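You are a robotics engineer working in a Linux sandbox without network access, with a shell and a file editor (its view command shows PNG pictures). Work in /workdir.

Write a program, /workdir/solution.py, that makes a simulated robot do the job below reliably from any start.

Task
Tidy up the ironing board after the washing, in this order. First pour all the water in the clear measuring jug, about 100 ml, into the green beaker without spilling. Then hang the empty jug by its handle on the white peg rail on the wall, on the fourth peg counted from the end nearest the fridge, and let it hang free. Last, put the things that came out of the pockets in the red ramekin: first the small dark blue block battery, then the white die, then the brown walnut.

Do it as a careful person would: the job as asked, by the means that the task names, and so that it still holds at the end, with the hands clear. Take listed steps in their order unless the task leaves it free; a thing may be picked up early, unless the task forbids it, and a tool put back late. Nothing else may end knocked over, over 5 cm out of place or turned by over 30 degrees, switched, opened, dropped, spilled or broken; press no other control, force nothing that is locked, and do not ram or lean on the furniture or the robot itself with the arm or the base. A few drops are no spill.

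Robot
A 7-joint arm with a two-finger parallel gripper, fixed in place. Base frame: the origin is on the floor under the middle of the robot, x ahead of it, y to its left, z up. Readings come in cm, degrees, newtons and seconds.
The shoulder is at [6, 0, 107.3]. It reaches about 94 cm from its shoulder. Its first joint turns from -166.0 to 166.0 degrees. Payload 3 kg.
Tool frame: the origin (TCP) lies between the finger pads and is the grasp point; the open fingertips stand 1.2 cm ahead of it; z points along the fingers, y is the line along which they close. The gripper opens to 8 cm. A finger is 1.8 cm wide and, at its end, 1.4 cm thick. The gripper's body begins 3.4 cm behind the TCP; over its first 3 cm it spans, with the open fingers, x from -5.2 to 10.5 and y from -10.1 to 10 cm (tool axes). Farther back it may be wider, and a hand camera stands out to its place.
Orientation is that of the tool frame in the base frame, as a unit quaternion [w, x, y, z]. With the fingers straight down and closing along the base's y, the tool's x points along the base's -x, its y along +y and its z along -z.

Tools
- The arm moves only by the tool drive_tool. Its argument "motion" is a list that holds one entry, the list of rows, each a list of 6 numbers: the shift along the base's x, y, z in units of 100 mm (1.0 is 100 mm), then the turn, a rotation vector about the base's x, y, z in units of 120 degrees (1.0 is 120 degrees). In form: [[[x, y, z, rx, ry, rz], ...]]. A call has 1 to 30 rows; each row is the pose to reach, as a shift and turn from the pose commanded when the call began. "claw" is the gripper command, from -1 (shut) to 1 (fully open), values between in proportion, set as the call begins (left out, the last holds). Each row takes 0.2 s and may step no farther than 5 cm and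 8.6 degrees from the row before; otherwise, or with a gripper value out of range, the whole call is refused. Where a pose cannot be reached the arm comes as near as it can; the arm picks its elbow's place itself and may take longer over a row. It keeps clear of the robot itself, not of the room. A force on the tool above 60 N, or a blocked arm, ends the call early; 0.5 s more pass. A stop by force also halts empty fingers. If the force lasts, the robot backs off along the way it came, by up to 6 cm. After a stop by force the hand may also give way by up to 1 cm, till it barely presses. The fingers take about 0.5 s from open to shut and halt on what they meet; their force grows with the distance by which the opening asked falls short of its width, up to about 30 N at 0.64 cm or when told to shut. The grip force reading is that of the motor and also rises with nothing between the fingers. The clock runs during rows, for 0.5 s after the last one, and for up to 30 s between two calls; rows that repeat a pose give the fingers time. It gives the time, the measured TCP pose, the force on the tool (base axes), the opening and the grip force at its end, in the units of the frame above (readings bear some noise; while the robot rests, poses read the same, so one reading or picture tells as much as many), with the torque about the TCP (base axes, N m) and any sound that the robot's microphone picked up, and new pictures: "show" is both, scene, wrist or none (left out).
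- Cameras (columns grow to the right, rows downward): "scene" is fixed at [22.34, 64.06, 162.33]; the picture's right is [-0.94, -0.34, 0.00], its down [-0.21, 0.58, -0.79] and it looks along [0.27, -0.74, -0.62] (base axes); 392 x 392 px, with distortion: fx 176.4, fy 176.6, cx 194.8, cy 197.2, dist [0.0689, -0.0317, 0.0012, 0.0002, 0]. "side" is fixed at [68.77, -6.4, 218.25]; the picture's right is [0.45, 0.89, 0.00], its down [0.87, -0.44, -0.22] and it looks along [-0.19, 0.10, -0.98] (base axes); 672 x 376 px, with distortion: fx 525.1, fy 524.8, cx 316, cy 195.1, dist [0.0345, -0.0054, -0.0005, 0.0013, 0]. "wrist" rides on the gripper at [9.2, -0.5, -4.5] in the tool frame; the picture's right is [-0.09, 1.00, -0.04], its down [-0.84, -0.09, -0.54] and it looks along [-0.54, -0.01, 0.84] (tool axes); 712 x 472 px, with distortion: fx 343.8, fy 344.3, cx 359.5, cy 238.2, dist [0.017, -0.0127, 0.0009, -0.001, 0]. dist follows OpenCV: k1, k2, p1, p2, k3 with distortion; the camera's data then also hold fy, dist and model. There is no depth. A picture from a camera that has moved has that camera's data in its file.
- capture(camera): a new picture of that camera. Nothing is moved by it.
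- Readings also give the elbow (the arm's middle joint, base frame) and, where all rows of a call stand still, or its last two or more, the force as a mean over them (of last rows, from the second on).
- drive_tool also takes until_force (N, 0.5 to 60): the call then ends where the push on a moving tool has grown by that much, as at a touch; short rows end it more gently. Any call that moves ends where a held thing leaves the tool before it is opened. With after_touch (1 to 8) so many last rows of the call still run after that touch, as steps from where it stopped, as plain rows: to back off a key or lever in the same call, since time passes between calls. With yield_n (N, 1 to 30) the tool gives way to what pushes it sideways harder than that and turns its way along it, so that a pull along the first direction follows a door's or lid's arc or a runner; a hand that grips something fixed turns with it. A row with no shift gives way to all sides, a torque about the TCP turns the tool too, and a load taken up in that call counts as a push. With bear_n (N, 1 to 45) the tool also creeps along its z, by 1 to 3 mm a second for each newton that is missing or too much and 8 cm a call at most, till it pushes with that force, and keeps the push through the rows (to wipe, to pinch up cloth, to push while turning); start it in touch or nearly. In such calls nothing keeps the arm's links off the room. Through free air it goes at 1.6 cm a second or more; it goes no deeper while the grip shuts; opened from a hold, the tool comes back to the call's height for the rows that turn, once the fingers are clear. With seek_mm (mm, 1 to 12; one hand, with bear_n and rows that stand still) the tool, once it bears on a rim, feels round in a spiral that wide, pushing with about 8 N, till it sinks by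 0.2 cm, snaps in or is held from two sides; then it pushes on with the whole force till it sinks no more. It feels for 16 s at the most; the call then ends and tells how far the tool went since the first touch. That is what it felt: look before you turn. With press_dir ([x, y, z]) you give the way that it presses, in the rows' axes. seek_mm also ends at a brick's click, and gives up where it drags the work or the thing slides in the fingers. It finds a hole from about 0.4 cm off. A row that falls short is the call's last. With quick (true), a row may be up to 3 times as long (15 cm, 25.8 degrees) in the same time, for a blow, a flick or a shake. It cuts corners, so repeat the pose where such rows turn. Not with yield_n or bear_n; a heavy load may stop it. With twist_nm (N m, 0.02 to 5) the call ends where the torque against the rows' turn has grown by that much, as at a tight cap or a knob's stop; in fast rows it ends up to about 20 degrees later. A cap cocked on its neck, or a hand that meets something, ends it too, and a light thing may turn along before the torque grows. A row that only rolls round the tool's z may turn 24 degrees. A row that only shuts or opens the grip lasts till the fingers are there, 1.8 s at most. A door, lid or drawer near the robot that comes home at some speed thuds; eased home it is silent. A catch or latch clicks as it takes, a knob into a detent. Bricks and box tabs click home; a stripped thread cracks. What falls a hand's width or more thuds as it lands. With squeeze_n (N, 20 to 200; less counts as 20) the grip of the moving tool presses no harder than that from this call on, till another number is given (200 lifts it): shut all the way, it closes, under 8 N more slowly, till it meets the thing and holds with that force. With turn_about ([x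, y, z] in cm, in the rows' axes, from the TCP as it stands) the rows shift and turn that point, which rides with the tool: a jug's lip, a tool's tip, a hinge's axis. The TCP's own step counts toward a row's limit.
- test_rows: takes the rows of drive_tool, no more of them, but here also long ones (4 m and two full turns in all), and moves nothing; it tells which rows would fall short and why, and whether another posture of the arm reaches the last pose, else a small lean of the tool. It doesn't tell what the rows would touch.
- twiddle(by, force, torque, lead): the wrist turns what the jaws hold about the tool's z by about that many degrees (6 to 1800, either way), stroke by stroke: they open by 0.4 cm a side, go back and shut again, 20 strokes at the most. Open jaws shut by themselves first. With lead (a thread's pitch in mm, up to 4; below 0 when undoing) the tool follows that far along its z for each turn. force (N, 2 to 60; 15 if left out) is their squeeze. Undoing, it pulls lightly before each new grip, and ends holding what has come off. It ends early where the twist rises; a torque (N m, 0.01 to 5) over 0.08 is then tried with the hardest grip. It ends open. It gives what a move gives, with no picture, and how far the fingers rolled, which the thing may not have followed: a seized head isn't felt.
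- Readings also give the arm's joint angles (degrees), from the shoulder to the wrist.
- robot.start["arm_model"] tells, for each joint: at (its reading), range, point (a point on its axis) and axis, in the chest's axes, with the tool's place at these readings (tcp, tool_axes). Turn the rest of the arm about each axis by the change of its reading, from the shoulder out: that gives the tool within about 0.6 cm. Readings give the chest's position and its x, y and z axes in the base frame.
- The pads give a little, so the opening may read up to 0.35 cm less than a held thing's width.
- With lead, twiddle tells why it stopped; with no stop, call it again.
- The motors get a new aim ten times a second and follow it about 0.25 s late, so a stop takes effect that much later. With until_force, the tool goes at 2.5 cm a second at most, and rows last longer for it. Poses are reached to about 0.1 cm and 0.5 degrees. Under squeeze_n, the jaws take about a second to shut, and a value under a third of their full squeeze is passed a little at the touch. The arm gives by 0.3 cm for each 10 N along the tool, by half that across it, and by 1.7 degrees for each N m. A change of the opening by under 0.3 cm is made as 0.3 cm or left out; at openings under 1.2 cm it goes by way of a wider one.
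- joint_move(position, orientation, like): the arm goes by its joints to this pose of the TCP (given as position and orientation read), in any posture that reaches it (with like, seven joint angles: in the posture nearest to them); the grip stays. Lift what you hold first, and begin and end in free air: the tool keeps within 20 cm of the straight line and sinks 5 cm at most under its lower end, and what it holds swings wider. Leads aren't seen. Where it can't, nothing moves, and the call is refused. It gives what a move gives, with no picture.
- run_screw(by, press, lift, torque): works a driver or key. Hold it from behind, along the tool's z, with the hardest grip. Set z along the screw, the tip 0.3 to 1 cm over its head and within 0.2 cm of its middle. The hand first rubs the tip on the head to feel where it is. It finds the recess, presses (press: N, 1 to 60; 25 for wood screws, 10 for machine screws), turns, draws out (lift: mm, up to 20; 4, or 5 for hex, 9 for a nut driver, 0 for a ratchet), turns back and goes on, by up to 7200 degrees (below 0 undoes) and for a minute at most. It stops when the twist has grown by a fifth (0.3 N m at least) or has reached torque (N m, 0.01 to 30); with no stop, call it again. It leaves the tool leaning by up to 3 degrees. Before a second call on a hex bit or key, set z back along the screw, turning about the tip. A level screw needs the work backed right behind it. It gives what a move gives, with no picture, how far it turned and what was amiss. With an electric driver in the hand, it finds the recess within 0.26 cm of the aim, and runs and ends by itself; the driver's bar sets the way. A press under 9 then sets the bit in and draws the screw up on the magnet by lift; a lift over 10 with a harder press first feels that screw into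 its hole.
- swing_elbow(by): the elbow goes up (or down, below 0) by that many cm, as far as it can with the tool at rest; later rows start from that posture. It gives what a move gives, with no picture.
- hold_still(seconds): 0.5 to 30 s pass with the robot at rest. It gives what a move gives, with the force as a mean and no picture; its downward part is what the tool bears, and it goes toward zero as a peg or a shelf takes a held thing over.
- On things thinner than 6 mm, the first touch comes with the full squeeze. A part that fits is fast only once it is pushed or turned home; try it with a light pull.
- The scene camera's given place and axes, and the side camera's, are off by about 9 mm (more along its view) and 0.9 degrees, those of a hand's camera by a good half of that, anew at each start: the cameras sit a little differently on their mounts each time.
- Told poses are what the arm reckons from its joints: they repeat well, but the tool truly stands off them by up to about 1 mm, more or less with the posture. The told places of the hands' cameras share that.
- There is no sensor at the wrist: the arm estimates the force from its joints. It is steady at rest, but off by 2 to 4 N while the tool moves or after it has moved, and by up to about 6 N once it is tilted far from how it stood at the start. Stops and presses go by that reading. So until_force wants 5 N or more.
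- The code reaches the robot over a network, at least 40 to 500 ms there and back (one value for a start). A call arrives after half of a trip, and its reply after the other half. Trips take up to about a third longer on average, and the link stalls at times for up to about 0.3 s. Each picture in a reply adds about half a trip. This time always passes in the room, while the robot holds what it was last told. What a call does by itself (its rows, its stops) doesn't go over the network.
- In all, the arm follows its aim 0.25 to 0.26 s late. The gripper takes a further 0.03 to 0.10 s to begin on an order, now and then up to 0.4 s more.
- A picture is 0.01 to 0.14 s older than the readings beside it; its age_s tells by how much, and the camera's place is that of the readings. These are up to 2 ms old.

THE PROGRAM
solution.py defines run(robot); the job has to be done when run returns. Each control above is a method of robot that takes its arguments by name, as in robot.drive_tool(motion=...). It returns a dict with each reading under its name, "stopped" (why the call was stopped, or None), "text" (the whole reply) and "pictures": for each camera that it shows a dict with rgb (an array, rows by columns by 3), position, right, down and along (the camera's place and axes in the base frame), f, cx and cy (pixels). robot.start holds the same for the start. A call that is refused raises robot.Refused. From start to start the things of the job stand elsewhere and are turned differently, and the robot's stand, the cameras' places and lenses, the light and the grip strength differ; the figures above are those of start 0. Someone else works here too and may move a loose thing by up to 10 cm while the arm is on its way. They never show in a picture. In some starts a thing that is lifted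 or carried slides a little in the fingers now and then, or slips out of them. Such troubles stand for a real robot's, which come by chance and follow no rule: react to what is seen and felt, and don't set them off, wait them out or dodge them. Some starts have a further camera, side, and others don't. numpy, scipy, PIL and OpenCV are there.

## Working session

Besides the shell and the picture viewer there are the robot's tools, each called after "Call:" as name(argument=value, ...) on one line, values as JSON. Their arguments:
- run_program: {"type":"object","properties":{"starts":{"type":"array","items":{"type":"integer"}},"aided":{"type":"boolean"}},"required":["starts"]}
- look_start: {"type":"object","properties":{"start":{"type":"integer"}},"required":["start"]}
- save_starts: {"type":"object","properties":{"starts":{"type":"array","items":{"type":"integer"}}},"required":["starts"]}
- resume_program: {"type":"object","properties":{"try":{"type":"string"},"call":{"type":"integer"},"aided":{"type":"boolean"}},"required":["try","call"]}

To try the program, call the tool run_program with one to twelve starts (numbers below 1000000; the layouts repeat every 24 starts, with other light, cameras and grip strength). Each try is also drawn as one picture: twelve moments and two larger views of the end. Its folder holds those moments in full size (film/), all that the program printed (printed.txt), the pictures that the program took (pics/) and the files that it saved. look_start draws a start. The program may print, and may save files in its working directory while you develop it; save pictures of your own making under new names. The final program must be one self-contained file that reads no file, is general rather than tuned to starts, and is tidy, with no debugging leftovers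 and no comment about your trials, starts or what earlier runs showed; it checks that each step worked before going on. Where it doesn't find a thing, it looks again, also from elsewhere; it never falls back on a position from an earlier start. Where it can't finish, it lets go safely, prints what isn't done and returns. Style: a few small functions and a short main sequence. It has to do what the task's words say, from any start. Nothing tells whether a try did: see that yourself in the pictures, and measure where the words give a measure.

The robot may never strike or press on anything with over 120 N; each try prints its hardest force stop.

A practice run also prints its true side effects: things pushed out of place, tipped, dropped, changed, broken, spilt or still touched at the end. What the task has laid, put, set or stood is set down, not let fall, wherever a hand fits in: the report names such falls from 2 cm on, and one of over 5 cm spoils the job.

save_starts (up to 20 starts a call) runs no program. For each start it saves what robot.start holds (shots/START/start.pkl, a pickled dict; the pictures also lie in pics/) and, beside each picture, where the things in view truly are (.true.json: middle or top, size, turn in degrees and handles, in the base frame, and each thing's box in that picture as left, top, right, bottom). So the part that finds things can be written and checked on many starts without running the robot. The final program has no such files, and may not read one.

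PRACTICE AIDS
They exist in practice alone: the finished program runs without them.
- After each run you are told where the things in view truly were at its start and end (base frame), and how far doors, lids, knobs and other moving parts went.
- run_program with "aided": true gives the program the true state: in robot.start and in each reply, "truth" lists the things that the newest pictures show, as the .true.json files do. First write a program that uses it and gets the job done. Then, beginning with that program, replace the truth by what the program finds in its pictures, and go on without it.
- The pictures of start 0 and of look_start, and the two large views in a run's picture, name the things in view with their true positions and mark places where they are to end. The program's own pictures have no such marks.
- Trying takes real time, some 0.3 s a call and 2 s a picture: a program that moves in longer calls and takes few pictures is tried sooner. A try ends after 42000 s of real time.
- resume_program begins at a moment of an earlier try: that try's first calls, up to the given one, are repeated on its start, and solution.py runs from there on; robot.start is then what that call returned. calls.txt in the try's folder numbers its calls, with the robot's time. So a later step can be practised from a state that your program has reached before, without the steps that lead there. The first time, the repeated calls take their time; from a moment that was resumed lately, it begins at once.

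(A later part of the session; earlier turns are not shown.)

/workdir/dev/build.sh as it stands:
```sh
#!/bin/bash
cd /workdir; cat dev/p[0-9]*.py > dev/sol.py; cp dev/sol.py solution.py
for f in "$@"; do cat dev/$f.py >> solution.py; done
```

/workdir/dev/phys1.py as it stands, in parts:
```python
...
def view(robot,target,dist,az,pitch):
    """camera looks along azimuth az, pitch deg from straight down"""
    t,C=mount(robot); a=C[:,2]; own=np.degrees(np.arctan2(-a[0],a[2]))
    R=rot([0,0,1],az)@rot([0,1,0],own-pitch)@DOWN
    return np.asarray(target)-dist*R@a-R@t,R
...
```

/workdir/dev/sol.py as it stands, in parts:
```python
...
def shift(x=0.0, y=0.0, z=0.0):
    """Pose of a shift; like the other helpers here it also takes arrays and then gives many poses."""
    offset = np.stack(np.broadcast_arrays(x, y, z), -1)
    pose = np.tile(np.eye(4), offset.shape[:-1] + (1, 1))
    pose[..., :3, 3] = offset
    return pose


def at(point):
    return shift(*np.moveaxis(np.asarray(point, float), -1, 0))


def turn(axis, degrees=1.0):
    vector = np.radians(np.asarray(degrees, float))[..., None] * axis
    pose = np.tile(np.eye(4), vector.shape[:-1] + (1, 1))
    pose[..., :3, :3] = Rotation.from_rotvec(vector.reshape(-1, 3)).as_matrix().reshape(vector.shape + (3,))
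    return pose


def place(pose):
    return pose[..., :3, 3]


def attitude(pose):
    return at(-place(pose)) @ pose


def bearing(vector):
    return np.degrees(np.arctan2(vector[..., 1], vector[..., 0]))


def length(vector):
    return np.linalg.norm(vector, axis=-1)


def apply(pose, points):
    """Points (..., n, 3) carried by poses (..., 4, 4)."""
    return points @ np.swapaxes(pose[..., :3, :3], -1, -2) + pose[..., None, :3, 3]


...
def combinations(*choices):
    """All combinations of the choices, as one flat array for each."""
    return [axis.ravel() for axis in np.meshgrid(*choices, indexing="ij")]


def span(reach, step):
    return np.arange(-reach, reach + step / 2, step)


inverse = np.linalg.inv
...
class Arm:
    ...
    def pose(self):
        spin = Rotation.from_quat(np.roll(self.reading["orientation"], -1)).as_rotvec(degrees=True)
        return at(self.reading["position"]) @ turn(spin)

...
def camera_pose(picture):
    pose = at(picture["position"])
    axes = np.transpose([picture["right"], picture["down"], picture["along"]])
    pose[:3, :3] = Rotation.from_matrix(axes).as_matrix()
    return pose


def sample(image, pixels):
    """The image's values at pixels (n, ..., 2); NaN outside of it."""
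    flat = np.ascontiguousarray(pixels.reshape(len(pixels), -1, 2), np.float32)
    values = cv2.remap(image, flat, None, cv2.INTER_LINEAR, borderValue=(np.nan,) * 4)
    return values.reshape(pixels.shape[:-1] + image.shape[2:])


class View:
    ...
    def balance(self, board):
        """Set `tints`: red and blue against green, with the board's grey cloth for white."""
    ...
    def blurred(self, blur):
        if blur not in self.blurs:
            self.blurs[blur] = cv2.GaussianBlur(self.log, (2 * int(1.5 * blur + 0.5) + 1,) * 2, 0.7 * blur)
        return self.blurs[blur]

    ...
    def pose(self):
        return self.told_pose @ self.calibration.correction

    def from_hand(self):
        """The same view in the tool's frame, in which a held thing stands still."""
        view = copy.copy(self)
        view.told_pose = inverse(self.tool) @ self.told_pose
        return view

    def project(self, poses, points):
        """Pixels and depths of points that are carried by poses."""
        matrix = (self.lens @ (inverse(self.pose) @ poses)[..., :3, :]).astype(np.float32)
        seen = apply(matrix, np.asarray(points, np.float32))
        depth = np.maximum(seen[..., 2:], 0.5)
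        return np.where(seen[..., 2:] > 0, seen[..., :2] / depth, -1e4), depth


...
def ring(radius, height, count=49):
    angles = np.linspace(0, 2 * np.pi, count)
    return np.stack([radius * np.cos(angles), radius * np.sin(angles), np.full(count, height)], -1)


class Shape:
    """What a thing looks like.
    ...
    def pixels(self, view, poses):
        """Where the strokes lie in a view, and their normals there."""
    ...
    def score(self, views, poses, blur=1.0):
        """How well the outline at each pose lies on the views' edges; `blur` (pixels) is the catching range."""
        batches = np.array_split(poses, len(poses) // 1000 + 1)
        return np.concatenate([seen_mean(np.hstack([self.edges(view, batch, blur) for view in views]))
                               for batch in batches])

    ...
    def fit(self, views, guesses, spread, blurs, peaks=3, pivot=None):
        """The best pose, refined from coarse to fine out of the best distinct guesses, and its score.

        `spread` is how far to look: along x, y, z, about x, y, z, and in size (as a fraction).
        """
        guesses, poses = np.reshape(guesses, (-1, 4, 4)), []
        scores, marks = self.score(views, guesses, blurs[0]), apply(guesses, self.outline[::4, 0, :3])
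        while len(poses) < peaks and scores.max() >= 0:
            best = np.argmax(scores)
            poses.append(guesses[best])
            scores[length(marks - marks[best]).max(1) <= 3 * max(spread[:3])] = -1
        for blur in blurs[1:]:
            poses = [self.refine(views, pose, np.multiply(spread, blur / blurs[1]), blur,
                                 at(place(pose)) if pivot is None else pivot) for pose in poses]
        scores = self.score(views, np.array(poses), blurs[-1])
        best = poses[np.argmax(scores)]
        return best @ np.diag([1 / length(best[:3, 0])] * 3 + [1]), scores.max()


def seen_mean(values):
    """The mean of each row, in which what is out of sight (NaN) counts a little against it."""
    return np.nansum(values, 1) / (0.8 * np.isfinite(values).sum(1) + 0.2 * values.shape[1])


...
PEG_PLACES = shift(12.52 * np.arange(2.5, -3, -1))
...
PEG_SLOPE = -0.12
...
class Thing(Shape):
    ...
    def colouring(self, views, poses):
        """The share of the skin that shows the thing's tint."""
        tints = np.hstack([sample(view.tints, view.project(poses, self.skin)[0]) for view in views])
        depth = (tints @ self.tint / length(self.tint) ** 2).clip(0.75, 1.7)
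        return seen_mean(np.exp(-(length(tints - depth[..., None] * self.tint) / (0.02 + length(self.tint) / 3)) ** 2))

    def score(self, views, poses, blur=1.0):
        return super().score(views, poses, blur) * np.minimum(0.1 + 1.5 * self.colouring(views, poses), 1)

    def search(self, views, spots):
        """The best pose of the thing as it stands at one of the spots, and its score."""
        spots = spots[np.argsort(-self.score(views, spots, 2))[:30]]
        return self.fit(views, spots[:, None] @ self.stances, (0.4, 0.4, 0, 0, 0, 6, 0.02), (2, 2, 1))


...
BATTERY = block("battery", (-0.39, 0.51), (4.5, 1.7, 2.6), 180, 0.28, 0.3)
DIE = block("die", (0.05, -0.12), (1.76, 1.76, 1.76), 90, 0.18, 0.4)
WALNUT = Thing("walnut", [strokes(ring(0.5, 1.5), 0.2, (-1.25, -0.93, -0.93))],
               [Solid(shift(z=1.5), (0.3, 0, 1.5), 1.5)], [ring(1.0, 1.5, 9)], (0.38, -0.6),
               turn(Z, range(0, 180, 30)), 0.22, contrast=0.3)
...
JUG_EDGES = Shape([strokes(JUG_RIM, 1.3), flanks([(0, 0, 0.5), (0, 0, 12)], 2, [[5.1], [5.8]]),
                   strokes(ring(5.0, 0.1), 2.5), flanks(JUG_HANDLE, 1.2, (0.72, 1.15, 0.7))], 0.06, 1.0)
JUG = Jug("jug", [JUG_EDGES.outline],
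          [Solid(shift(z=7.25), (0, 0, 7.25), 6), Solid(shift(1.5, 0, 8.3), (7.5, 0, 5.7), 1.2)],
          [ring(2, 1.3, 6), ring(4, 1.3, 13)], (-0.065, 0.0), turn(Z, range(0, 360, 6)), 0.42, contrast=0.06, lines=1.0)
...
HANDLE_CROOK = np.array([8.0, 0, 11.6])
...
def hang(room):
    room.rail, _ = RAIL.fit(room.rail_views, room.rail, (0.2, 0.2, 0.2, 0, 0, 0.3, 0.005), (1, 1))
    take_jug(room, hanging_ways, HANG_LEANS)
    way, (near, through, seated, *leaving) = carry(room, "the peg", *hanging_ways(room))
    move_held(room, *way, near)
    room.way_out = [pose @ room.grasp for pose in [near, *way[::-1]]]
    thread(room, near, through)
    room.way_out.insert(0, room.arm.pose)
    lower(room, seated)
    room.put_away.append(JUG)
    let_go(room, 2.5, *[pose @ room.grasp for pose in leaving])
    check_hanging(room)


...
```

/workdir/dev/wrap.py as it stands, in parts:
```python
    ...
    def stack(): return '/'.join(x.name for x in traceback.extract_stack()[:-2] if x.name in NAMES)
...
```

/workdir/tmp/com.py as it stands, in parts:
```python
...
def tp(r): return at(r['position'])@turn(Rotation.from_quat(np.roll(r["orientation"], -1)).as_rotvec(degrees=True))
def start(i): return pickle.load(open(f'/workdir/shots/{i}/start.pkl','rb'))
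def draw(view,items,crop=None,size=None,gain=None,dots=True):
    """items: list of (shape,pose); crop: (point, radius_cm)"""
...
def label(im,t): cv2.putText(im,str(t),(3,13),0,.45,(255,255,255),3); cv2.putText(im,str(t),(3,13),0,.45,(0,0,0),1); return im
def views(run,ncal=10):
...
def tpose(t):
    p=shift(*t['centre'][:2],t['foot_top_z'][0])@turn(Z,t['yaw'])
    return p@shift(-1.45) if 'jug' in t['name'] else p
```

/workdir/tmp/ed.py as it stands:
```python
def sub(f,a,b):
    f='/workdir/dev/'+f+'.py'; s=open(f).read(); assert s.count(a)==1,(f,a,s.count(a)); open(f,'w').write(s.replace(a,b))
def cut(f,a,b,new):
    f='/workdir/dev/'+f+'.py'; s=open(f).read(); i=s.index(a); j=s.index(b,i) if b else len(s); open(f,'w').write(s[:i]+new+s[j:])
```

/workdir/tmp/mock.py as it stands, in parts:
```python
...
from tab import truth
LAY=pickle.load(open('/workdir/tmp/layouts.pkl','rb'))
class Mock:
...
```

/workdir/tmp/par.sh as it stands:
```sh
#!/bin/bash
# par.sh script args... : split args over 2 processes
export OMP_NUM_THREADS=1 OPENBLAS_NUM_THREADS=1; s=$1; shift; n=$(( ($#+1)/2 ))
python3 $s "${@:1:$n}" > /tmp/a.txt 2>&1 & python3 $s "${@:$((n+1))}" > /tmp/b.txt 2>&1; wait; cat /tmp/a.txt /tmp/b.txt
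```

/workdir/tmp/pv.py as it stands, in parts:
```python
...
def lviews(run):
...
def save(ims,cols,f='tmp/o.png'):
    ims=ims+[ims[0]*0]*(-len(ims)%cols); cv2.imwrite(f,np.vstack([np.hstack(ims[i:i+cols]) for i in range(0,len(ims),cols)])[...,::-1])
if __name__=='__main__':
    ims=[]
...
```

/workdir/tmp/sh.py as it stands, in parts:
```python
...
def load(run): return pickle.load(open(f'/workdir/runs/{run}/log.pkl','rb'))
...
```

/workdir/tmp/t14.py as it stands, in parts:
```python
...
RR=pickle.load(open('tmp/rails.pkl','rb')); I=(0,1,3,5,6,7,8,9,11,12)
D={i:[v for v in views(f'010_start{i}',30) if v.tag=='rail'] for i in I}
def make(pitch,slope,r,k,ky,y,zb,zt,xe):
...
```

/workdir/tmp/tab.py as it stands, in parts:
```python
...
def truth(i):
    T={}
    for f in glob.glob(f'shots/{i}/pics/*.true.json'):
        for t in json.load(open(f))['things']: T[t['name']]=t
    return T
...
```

View /workdir/tmp/o.png

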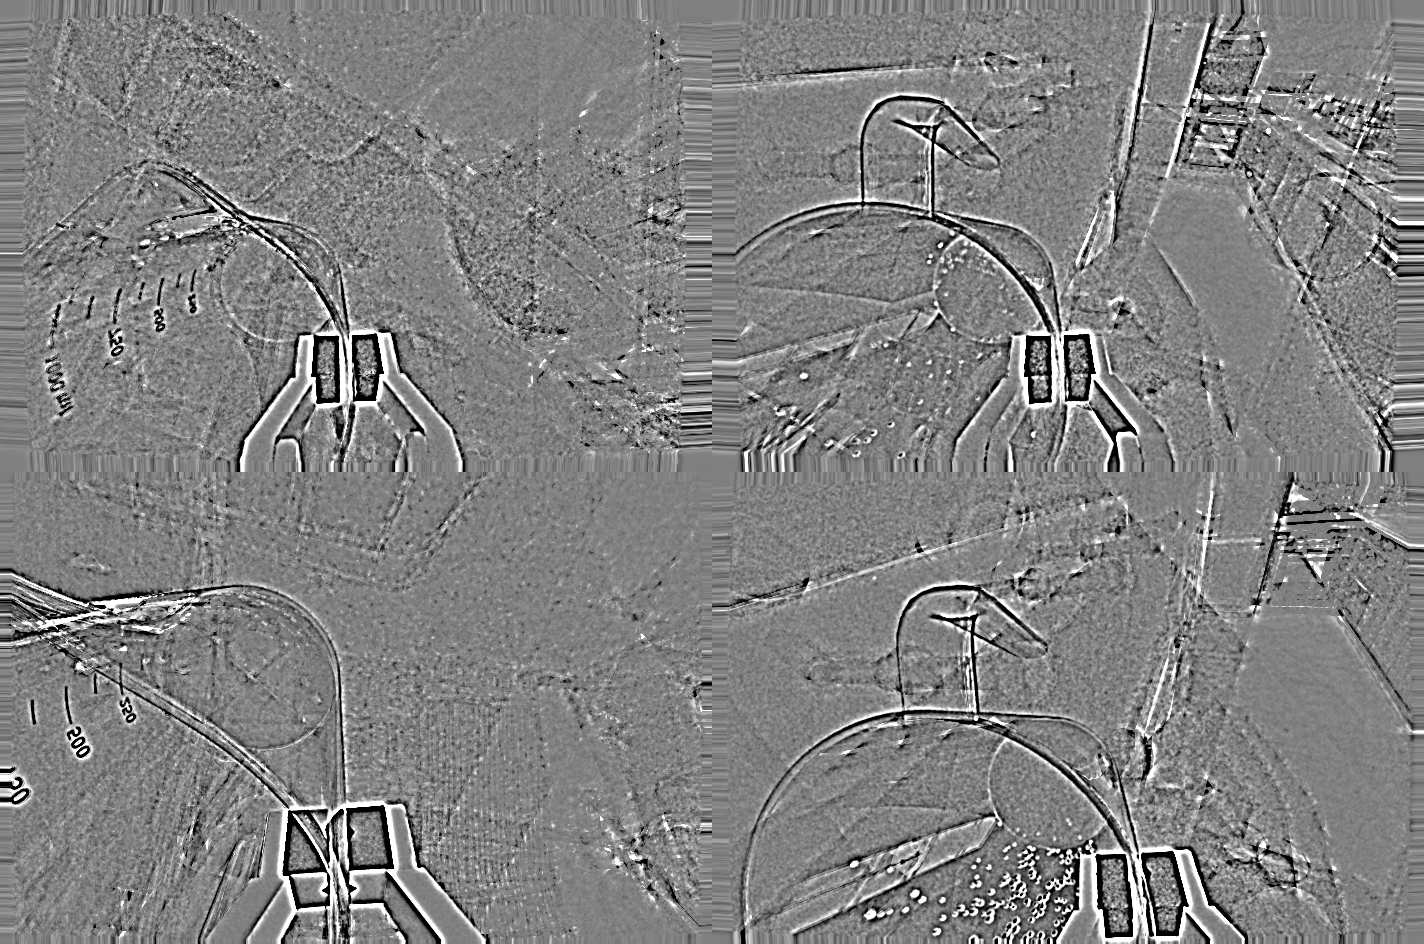

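```bash
cd /workdir
cat > tmp/t25.py <<'EOF'
from pv import *
ims=[]
for r in ('011_start2','011_start5','011_start9'):
    V=lviews(r)
    for k in (13,14,15,22,23,24):
        v=V[k]; p=tpose(v.truth['jug']); ims.append(label(draw(v,[],crop=(place(p)+Z,8),size=250),f'{k} {JUG.colouring([v],p[None])[0]:.2f}'))
for r in ('011_start8','011_start5'):
    V=lviews(r)
    for k in (41,42,50,51,59,60):
        v=V[k]; p=tpose(v.truth['ramekin']); ims.append(label(draw(v,[],crop=(place(p)+3*Z,5.5),size=250),k))
save(ims,6)
for i in range(0,40,2):
    s=start(i); p=s['pictures']['wrist']; m=inverse(tp(s))@camera_pose(p); print(i,place(m).round(1),m[:3,2].round(2),round(p['f']),p['rgb'].shape[:2],end=' | ')
EOF
python3 tmp/t25.py
```

```text
0 [ 9.2 -0.4 -4.3] [-0.54 -0.01  0.84] 344 (472, 712) | 2 [ 9.2  0.7 -4.4] [-0.58  0.01  0.81] 360 (472, 712) | 4 [ 8.9  0.2 -4.4] [-0.61  0.06  0.79] 292 (472, 712) | 6 [ 8.7  0.  -4.1] [-0.63 -0.04  0.78] 322 (472, 712) | 8 [ 9.5 -0.4 -4.6] [-0.54 -0.06  0.84] 302 (472, 712) | 10 [ 9.3  0.1 -4.4] [-0.53 -0.01  0.85] 332 (472, 712) | 12 [ 8.9  0.4 -4.6] [-0.5  -0.03  0.86] 341 (472, 712) | 14 [ 9.  -0.4 -4.1] [-0.52  0.05  0.85] 310 (472, 712) | 16 [ 8.8  0.1 -4.2] [-0.55 -0.04  0.83] 294 (472, 712) | 18 [ 8.5 -0.6 -4.3] [-0.6  -0.05  0.8 ] 279 (472, 712) | 20 [ 9.   0.1 -4.5] [-0.58  0.06  0.81] 359 (472, 712) | 22 [ 8.3 -0.4 -4.1] [-0.63 -0.01  0.78] 283 (472, 712) | 24 [ 9.   0.1 -4.7] [-0.6   0.04  0.8 ] 302 (472, 712) | 26 [ 8.5  0.1 -4.1] [-0.58  0.03  0.81] 296 (472, 712) | 28 [ 8.8  0.4 -4.4] [-0.54  0.06  0.84] 329 (472, 712) | 30 [ 8.9  0.4 -4.7] [-0.61  0.07  0.79] 354 (472, 712) | 32 [ 8.7  0.  -4.6] [-0.6  -0.03  0.8 ] 350 (472, 712) | 34 [ 9.1  0.5 -4.5] [-0.51  0.03  0.86] 357 (472, 712) | 36 [ 8.5  0.3 -4.2] [-0.57 -0.01  0.82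] 299 (472, 712) | 38 [ 8.7 -0.1 -4.1] [-0.61  0.04  0.79] 346 (472, 712) | 
```

View /workdir/tmp/o.png

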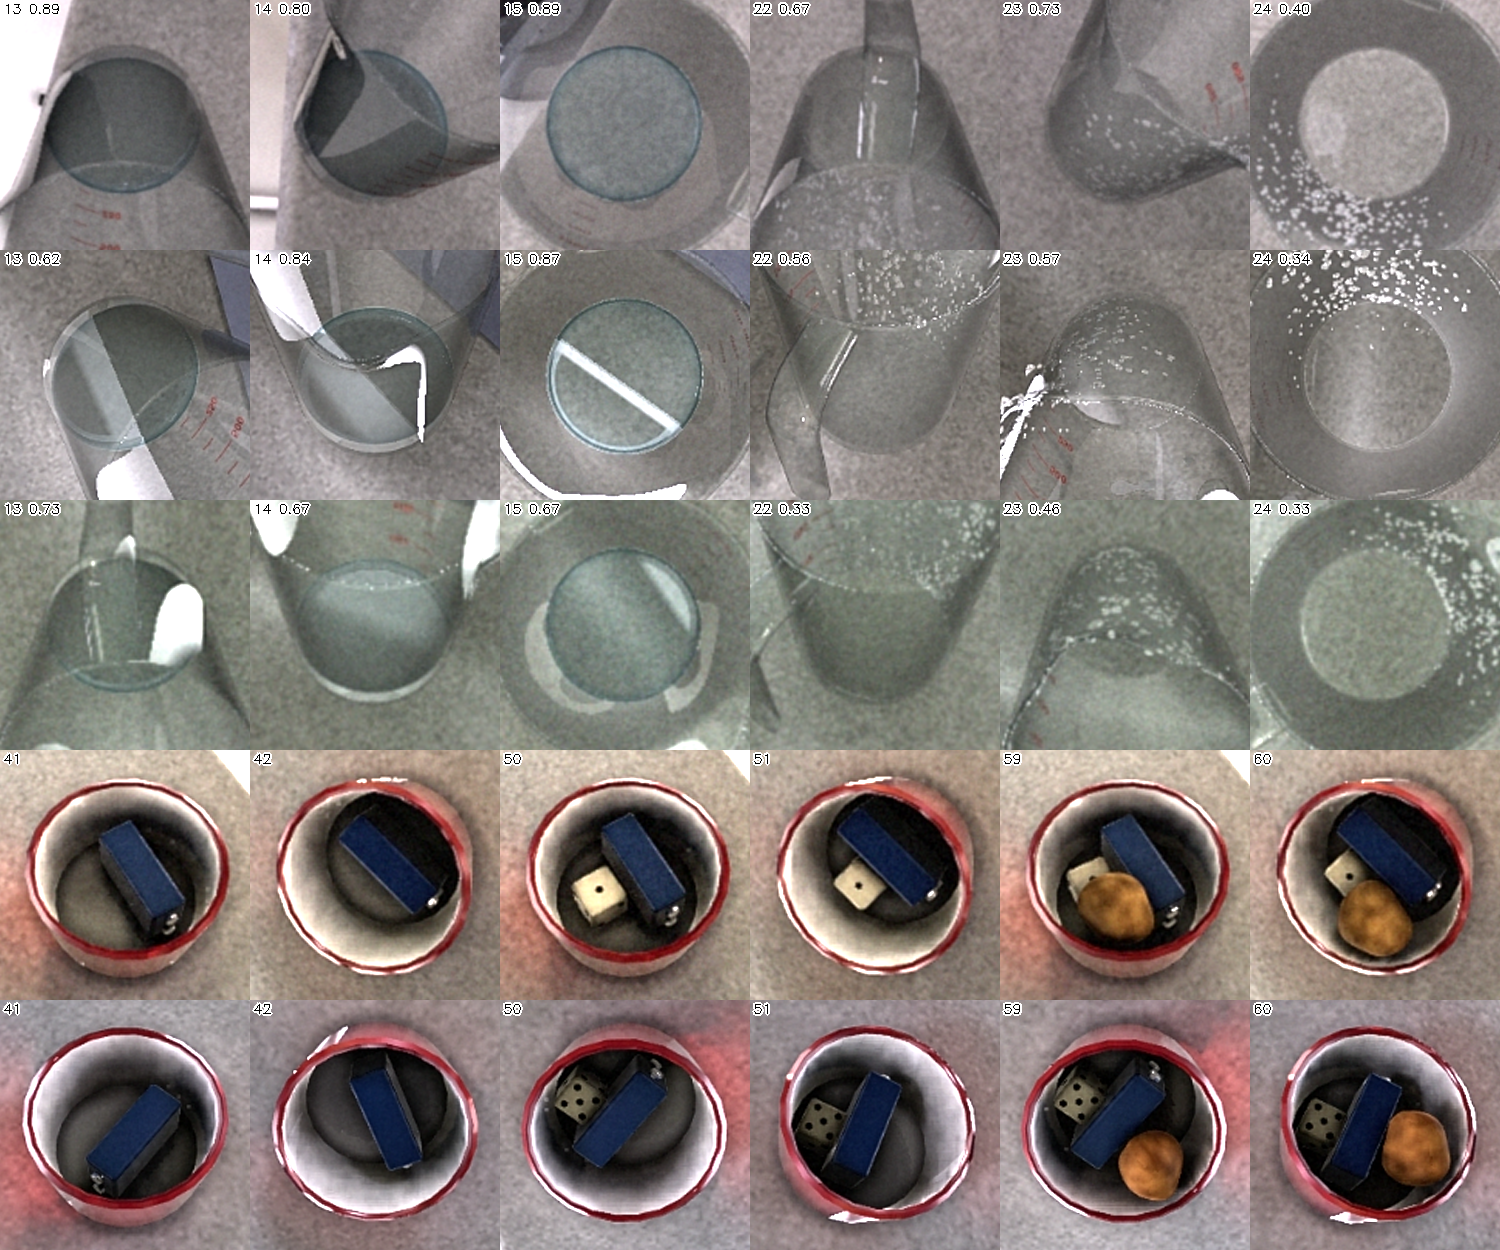

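```bash
cd /workdir && cat > tmp/t26.py <<'EOF'
from pv import *
B2=pickle.load(open('tmp/layouts.pkl','rb'))
def water(v,p):
    a,b=(np.nanmedian(sample(v.tints,v.project(p[None],pts)[0])[0,:,0]) for pts in (np.vstack([ring(3,1),ring(4.3,1)]),np.vstack([ring(5.4,4),ring(5.5,6)])))
    return round(float(a),3),round(float(a-b),3)
o=[]
for i in range(1,13):
    V=[v for v in views(f'010_start{i}',7) if 'jug' in v.tag]
    if len(V)==3: V[-1].balance(B2[i][0]); o.append(water(V[-1],tpose(V[-1].truth['jug'])))
print(o)
for r in ('011_start2','011_start5','011_start9','011_start8'):
    V=lviews(r); print([water(V[k],tpose(V[k].truth['jug'])) for k in (15,24)])
for r in ('011_start8','011_start5'):
    V=lviews(r)
    for k in (41,50,59):
        vs=[V[k],V[k+1]]; p=tpose(vs[0].truth['ramekin']); sp=np.stack(combinations(span(2.5,.5),span(2.5,.5),.6),-1); sp=at(place(p)+sp[length(sp)<2.6]); o=[]
        for t in (BATTERY,DIE,WALNUT):
            q,s=t.search(vs,sp); tr=vs[0].truth.get(t.name); o.append(f"{t.name} {s:.2f} c{t.colouring(vs,q[None])[0]:.2f} {(place(q@t.middle)-tr['centre']).round(1) if tr else ''}")
        print(k,*o)
V=lviews('011_start9')
for k in range(7,42):
    a,b=V.L[k]['poses'],V.L[k+1]['poses']
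    for n in a:
        if n not in b or length(place(a[n])-place(b[n]))>1: print(k,n,place(a[n]),n in b and place(b[n]))
EOF
python3 tmp/t26.py; grep -E "v41 x4" runs/011_start9/log.txt
```

```text
[(-0.056, -0.053), (-0.083, -0.075), (-0.087, -0.09), (-0.073, -0.064), (-0.061, -0.061), (-0.064, -0.059), (-0.068, -0.055), (-0.065, -0.055), (-0.082, -0.071), (-0.077, -0.072), (-0.062, -0.059)]
[(-0.075, -0.068), (-0.012, 0.002)]
[(-0.077, -0.07), (-0.007, 0.001)]
[(-0.064, -0.054), (-0.009, -0.002)]
[(-0.058, -0.052), (-0.008, -0.0)]
41 battery 0.33 c0.67 [-0.  -0.3 -0. ] die 0.17 c0.46 [ 13.9 -20.6   0.6] walnut 0.06 c0.03 [  5.  -10.1   0.6]
50 battery 0.36 c0.58 [ 0.6 -0.4 -0.5] die 0.49 c0.86 [-0.  -0.1 -0. ] walnut 0.11 c0.07 [  4.3 -10.    0.6]
59 battery 0.40 c0.64 [-0.  -0.1 -0. ] die 0.38 c0.69 [ 0.2  1.  -0. ] walnut 0.45 c0.79 [ 0.3  0.6 -1.4]
41 battery 0.32 c0.59 [ 0.1 -0.3 -0.5] die 0.21 c0.48 [ 17.  -11.4   0.6] walnut 0.07 c0.03 [-15.4 -16.5   0.6]
50 battery 0.30 c0.48 [-0.9 -1.  -0.5] die 0.43 c0.57 [-0.5 -0.  -0. ] walnut 0.15 c0.10 [-15.1 -16.9   0.6]
59 battery 0.31 c0.54 [-0.7 -0.4  0.9] die 0.44 c0.61 [-0.4 -0.  -0. ] walnut 0.51 c0.70 [ 0.4  0.6 -1.7]
9 battery [84.06 50.72 88.84] [85.69 49.79 88.84]
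21 jug [40.3  48.47 88.84] [49.56 41.6  88.84]
23 battery [85.69 49.79 88.84] [85.18 51.78 89.69]
24 jug [49.56 41.6  88.84] [48.38 40.72 88.84]
25 battery [85.18 51.78 89.69] [85.81 49.54 89.69]
29 jug [48.38 40.72 88.84] [ 45.69  63.23 131.87]
32 battery [85.81 49.54 89.69] [84.47 49.3  89.69]
36 battery [84.47 49.3  89.69] [82.44 49.18 89.69]
38 battery [82.44 49.18 89.69] [86.03 50.29 89.69]
41 battery [86.03 50.29 89.69] [84.23 49.92 88.82]
 287.9 v41 x4 ramekin [68.14 59.12 88.82] 9 s 0.57 c 0.54 err [-0.06 -0.08 -0.08]
 287.9 v41 x4 beaker [16.99 37.42 88.82] -2 s 0.49 c 0.40 err [-0.01  0.02 -0.03]
 287.9 v41 x4 dosing ball [81.64 49.16 88.82] 0 s 0.60 c 0.65 err [-0.06 -0.04 -0.03]
 287.9 v41 x4 battery [84.23 49.92 88.82] 82 s 0.33 c 0.54 err [25.53 -4.08 -0.08]
 287.9 v41 x4 walnut [66.08 39.6  88.82] -1 s 0.49 c 0.91 err [-0.22 -0.1  -0.08]
 287.9 v41 x4 die [78.67 40.05 88.82] 16 s 0.29 c 0.88 err [-0.13 -0.05  0.  ]
```

```bash
cd /workdir && cat > tmp/t27.py <<'EOF'
from pv import *
V=lviews('011_start9'); vs=[V[k] for k in range(3,7)]
for v in vs: v.calibration=V[7].calibration
p=tpose(vs[-1].truth['battery']); print(BATTERY.score(vs,p[None]),BATTERY.colouring(vs,p[None]),Shape.score(BATTERY,vs,p[None]),BATTERY.score(vs,at(place(p))[None],2),BATTERY.search(vs,at(place(p))[None])[1])
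save([draw(v,[(BATTERY,p)],crop=(place(p),6),size=250) for v in vs],4)
EOF
python3 tmp/t27.py
```

```text
[0.48] [0.58] [0.5] [0.07] 0.5108309986332297
```

View /workdir/tmp/o.png

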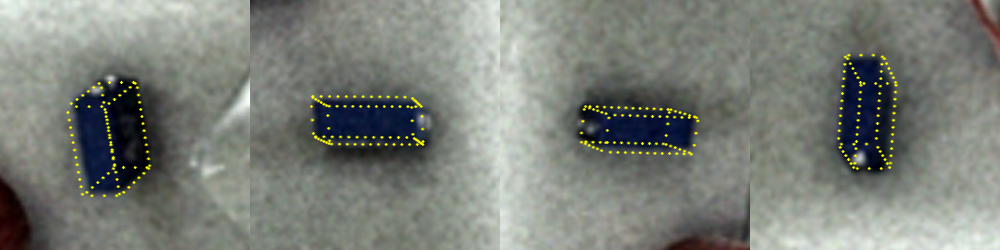

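```bash
cd /workdir
python3 - <<'EOF'
import sys; sys.path.insert(0,'tmp')
from ed import *
sub('p3_vision','''def seen_mean(''','''class Imprint(Shape):
    """How a shape's edges looked in one view: it finds them again more surely than the bare outline does."""

    def __init__(self, shape, view, pose):
        super().__init__([shape.outline], 0.05)
        self.marks = {blur: self.profiles(view, pose[None], blur) for blur in (1, 2, 4)}

    def profiles(self, view, poses, blur):
        """The fine pattern of brightness across each stroke."""
        image, (pixels, normal) = (view.blurred(blur) - view.blurred(3 * blur)).mean(2), self.pixels(view, poses)
        across = pixels[:, :, None] + (blur * span(9, 1.5))[:, None, None] * normal[:, :, None]
        profiles = np.nan_to_num(sample(image, across).mean(3))
        return profiles / (length(profiles)[..., None] + self.contrast)

    def edges(self, view, poses, blur):
        marks = self.marks[blur]
        return (self.profiles(view, poses, blur) * marks).sum(2) / (marks ** 2).sum(2).mean()


def seen_mean(''')
sub('p3_vision','while len(poses) < peaks and scores.max() >= 0:','while len(poses) < peaks and np.isfinite(scores).any():')
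sub('p3_vision','max(spread[:3])] = -1','max(spread[:3])] = -np.inf')
EOF
dev/build.sh wrap
cat > tmp/t28.py <<'EOF'
from pv import *
P=np.array([(1.45,0,7.25),(9.5,0,8)])
for r in sys.argv[1:]:
    V=lviews(r); imp=None
    for k,l in enumerate(V.L[:32]):
        if l['held']!='jug': imp=None; continue
        v=V[k].from_hand()
        if imp is None: g=inverse(l['grasp']); imp=Imprint(JUG_EDGES,v,g); continue
        t=v.truth['jug']; T=np.array([t['centre'],t['handles'][0]]); t0=time.time()
        e=lambda g:(apply(inverse(v.tool@g),T)-P).round(1).ravel()
        x, z, spin = combinations(span(0.9, 0.3), span(0.9, 0.3), span(16, 2))
        p,s=imp.fit([v], shift(x, 0, z) @ turn(Y, spin) @ g,(0.1, 0.02, 0.1, .5, .7, .5, 0), (4, 2, 1), pivot=shift())
        print(r[4:],k,'nom',e(g),f'{imp.score([v],g[None],1)[0]:.2f} {imp.score([v],g[None],4)[0]:.2f}','fit',e(p),f'{s:.2f} {time.time()-t0:.1f}s')
EOF
tmp/par.sh tmp/t28.py 011_start5 011_start8 011_start9 011_start2
cat > tmp/t29.py <<'EOF'
from pv import *
ims=[]
for r in sys.argv[1:]:
    V=lviews(r); vs=[V[k] for k,l in enumerate(V.L) if 'check_hanging' in l['tag']][:2]; l=vs[0].l; peg=l['rail']@PEG_PLACES[3]; p=l['poses']['jug']
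    d,roll,yaw,tilt=combinations(np.arange(1.5,6,.7),span(10,5),span(15,5),span(10,5))
    G=peg@shift(0,d,PEG_SLOPE*d)@turn(Z,yaw)@turn(X,roll)@turn(Y,tilt)@attitude(inverse(peg)@p)@at(-HANDLE_CROOK)
    q,s=JUG_EDGES.fit(vs,G,(.3,.3,.3,2,2,2,0),(3,2,1)); h=apply(inverse(peg)@q,HANDLE_CROOK[None])
    print(r,round(s,2),h,[round(JUG_EDGES.fit(vs,at(12.52*i*peg[:3,0])@G,(.3,.3,.3,2,2,2,0),(3,2,1))[1],2) for i in (-1,1)],np.median(JUG_EDGES.score(vs,G)),'jug' in vs[0].truth and place(q@shift(1.45,0,7.25))-vs[0].truth['jug']['centre'])
    ims+=[draw(v,[(JUG_EDGES,q)],crop=(place(p@JUG.middle),14),size=380) for v in vs]
save(ims,4)
EOF
python3 tmp/t29.py 011_start5 011_start8 011_start9
```

```text
start5 18 nom [-0.   0.2 -0.1 -0.1  0.2 -0.2] 0.06 0.21 fit [-0.4  0.4 -0.4 -0.4  0.1 -1.6] 0.18 1.1s
start5 19 nom [-0.   0.2 -0.2 -0.1  0.1 -0.2] 0.08 -0.10 fit [ 0.6  0.4 -1.2  0.4  0.5 -0.4] 0.29 1.1s
start5 20 nom [ 0.   0.2 -0.1  0.1  0.1 -0.2] 0.06 0.06 fit [-0.8  0.1 -0.6 -0.7 -0.1 -1.2] 0.33 1.1s
start5 21 nom [ 0.1  0.3 -0.1  0.1  0.2 -0.3] 0.14 0.09 fit [ 0.1  0.2 -0.6 -0.1  0.   0.2] 0.25 1.0s
start5 27 nom [ 0.2  0.2 -0.   0.2  0.5 -0.1] 0.12 0.07 fit [0.2 0.2 0.1 0.1 0.5 0.6] 0.17 1.1s
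start5 28 nom [ 0.2  0.3 -0.2  0.1  0.4 -0.2] -0.02 0.06 fit [-1.6  0.3 -0.1 -1.7  0.4 -1.5] 0.18 1.0s
start5 29 nom [ 0.1  0.3 -0.2  0.   0.4 -0.2] 0.07 0.01 fit [-0.2  0.4  0.2 -0.5  0.5  1.3] 0.22 1.0s
start8 18 nom [-0.2 -0.3 -0.1 -0.2 -0.2 -0.2] 0.27 0.33 fit [-0.4 -0.4  1.4 -0.5 -0.3  1.5] 0.38 1.0s
start8 19 nom [-0.2 -0.3 -0.1 -0.2 -0.2 -0.1] 0.14 0.34 fit [-0.2 -0.4  0.2 -0.2 -0.5  0.3] 0.34 0.9s
start8 20 nom [-0.7 -0.2 -0.1 -0.7 -0.1 -0.9] -0.04 0.03 fit [-1.5 -0.1  0.4 -1.6 -0.1 -1.2] 0.29 1.0s
start8 21 nom [-0.7 -0.2 -0.2 -0.7 -0.2 -1. ] 0.10 0.10 fit [ 0.  -0.1 -0.3  0.   0.1 -0.7] 0.26 0.9s
start8 27 nom [ 0.1 -0.3 -0.1  0.  -0.5 -0.1] 0.21 0.15 fit [ 0.4 -0.3  1.4  0.3 -0.3  1.2] 0.25 0.9s
start8 28 nom [ 0.1 -0.2 -0.   0.1 -0.5 -0.1] 0.28 0.12 fit [ 0.5 -0.4  0.5  0.5 -0.8  0.1] 0.19 0.9s
start8 29 nom [ 0.  -0.3 -0.1 -0.  -0.4 -0.1] 0.27 0.08 fit [-0.3 -0.3 -0.1 -0.4 -0.5  0.2] 0.27 0.9s
start9 18 nom [-0.1  0.2 -0.2 -0.   0.3 -0.1] 0.03 0.21 fit [-0.4  0.5  1.1 -0.3  0.7  1.4] 0.30 0.9s
start9 19 nom [-0.1  0.2 -0.2 -0.1  0.3 -0.2] 0.05 -0.10 fit [ 0.1  0.3  0.3  0.1  0.4 -0.5] 0.30 0.9s
start9 20 nom [-0.1  0.3 -0.2 -0.2  0.4 -0.2] 0.15 0.24 fit [-0.3  0.3  0.6 -0.3  0.6  0.7] 0.36 1.0s
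start9 21 nom [-0.1  0.3 -0.1 -0.1  0.4 -0.1] 0.03 0.13 fit [ 0.9  0.3 -0.2  0.8  0.4  0.5] 0.26 1.0s
start9 27 nom [ 0.  -0.3 -0.2  0.  -0.7 -0.2] 0.10 0.14 fit [-0.2 -0.3 -0.3 -0.2 -0.5 -0.1] 0.20 0.9s
start9 28 nom [ 0.  -0.4 -0.1  0.1 -0.8 -0.2] 0.26 0.47 fit [ 0.  -0.4 -0.2  0.1 -0.6 -0.3] 0.40 0.9s
start9 29 nom [ 0.1 -0.4 -0.1  0.1 -0.7 -0.2] 0.05 0.37 fit [ 0.  -0.4 -0.1  0.  -0.6 -0.3] 0.36 0.9s
start2 18 nom [-0.4 -0.2 -0.5 -0.3  0.2 -0.9] 0.11 0.15 fit [ 0.5 -0.2 -0.2  0.5  0.1  0.2] 0.40 0.9s
start2 19 nom [-0.3 -0.2 -0.6 -0.4  0.3 -0.9] 0.13 0.15 fit [-1.1 -0.2 -0.8 -1.1  0.3 -1.7] 0.27 0.9s
start2 20 nom [-0.4 -0.2 -0.5 -0.3  0.2 -0.9] 0.14 0.23 fit [-0.5 -0.2  1.  -0.5  0.1  1.1] 0.35 0.9s
start2 21 nom [-0.4 -0.2 -0.5 -0.4  0.2 -0.8] 0.11 0.17 fit [-0.2 -0.3  0.4 -0.2 -0.   0.2] 0.32 0.9s
start2 27 nom [-0.  -0.3 -0.3 -0.1 -0.2 -0.3] 0.44 0.45 fit [-0.  -0.4 -0.3 -0.1 -0.3 -0.3] 0.51 0.9s
start2 28 nom [-0.1 -0.2 -0.3 -0.1 -0.1 -0.4] 0.38 0.39 fit [-0.1 -0.2 -0.4 -0.1 -0.1 -0.5] 0.51 0.9s
start2 29 nom [-0.1 -0.3 -0.3 -0.1 -0.2 -0.3] 0.49 0.71 fit [-0.2 -0.3 -0.4 -0.2 -0.2 -0.4] 0.76 1.0s
start2 30 nom [-0.2 -0.3 -0.3 -0.2 -0.2 -0.3] 0.61 0.83 fit [-0.2 -0.3 -0.3 -0.2 -0.2 -0.3] 0.82 0.9s
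011_start5 0.26 [[-2.14  3.16  0.17]] [np.float64(0.23), np.float64(0.25)] 0.19119981715553686 [-8.53  8.16 41.41]
011_start8 0.65 [[-0.04  2.9  -0.6 ]] [np.float64(0.37), np.float64(0.34)] 0.40565119291606705 [-0.05 -0.13  0.11]
011_start9 0.65 [[-0.26  2.04 -0.33]] [np.float64(0.38), np.float64(0.38)] 0.4215225420500103 [-0.12 -0.04  0.04]
```

View /workdir/tmp/o.png

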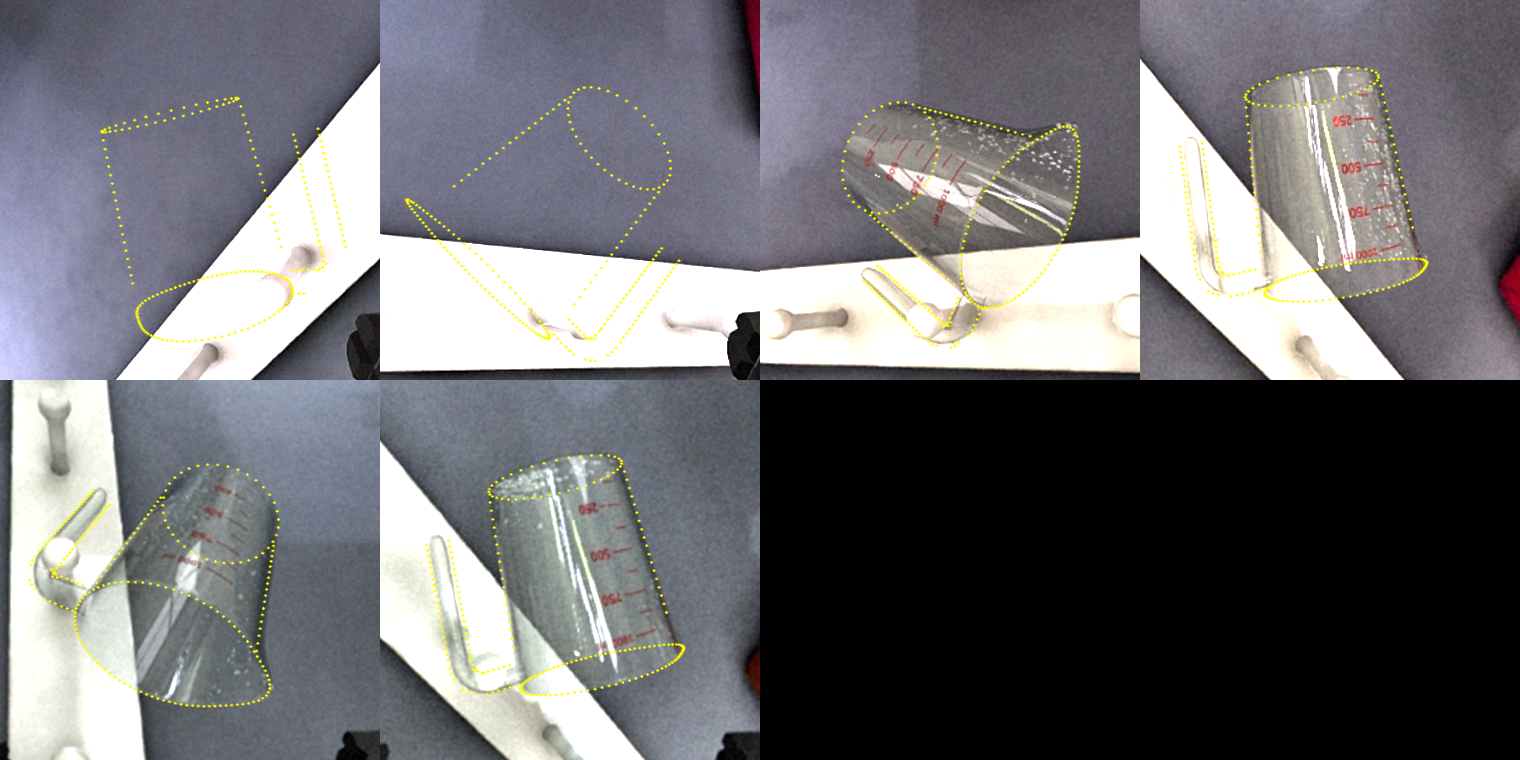

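```bash
cd /workdir
python3 - <<'EOF'
import sys; sys.path.insert(0,'tmp')
from ed import *
cut('p3_vision','class Imprint','def seen_mean(','')
EOF
dev/build.sh wrap
cat > tmp/ih.py <<'EOF'
from pv import *
P=np.array([(1.45,0,7.25),(9.5,0,8)])
def true_in_hand(vs,g):
    def pose(x): return at(x[:3])@turn(x[3:])@g
    def res(x):
        r=[x*[.02,.5,.02,.003,.003,.003]]
        for v in vs:
            t=v.truth['jug']; p=v.tool@pose(x)
            r+=[(apply(p,P)-[t['centre'],t['handles'][0]]).ravel(),[.1*np.hypot(*p[:2,0])*((bearing(p[:3,0])-t['yaw']+180)%360-180)]]
            if 'tilt' in t: r+=[[.1*(np.degrees(np.arccos(p[2,2]))-t['tilt'])]]
        return np.concatenate(r)
    x=least_squares(res,np.zeros(6)).x; return pose(x),x
def groups(r):
    V=lviews(r); G=[]; g=None
    for k,l in enumerate(V.L):
        if l['held']!='jug': g=None; continue
        if g is None: g=(inverse(l['grasp']),[]); G.append(g)
        if any('jug' in n for n in l['truth']): g[1].append(V[k].from_hand())
    return G
def energy(vs):
    H=[]
    for v in vs:
        g=cv2.GaussianBlur(np.log(v.rgb+12).mean(2),(0,0),.7); e=np.hypot(cv2.Sobel(g,-1,1,0),cv2.Sobel(g,-1,0,1))/4; H.append(e/(e+.1))
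    return np.mean(H,0)
if __name__=='__main__':
    ims=[]
    for r,j in (('011_start9',0),('011_start9',1),('011_start8',0),('011_start8',1)):
        g,vs=groups(r)[j]; vs=vs[:3] if (r,j)==('011_start8',0) else vs; p,x=true_in_hand(vs,g); print(r,x)
        v=copy.copy(vs[0]); v.rgb=np.repeat(energy(vs)[...,None]*300,3,2); ims.append(draw(v,[(JUG_EDGES,p)],gain=1))
    save(ims,2)
EOF
python3 tmp/ih.py
```

```text
011_start9 [ 0.13  0.15  0.15 -0.28 -0.15 -1.02]
011_start9 [-0.1   0.16 -0.12 -2.42 -0.31  1.57]
011_start8 [ 0.11 -0.11 -0.02  1.32  0.54  0.21]
011_start8 [-0.06  0.14 -0.06 -1.48 -0.3   1.03]
```

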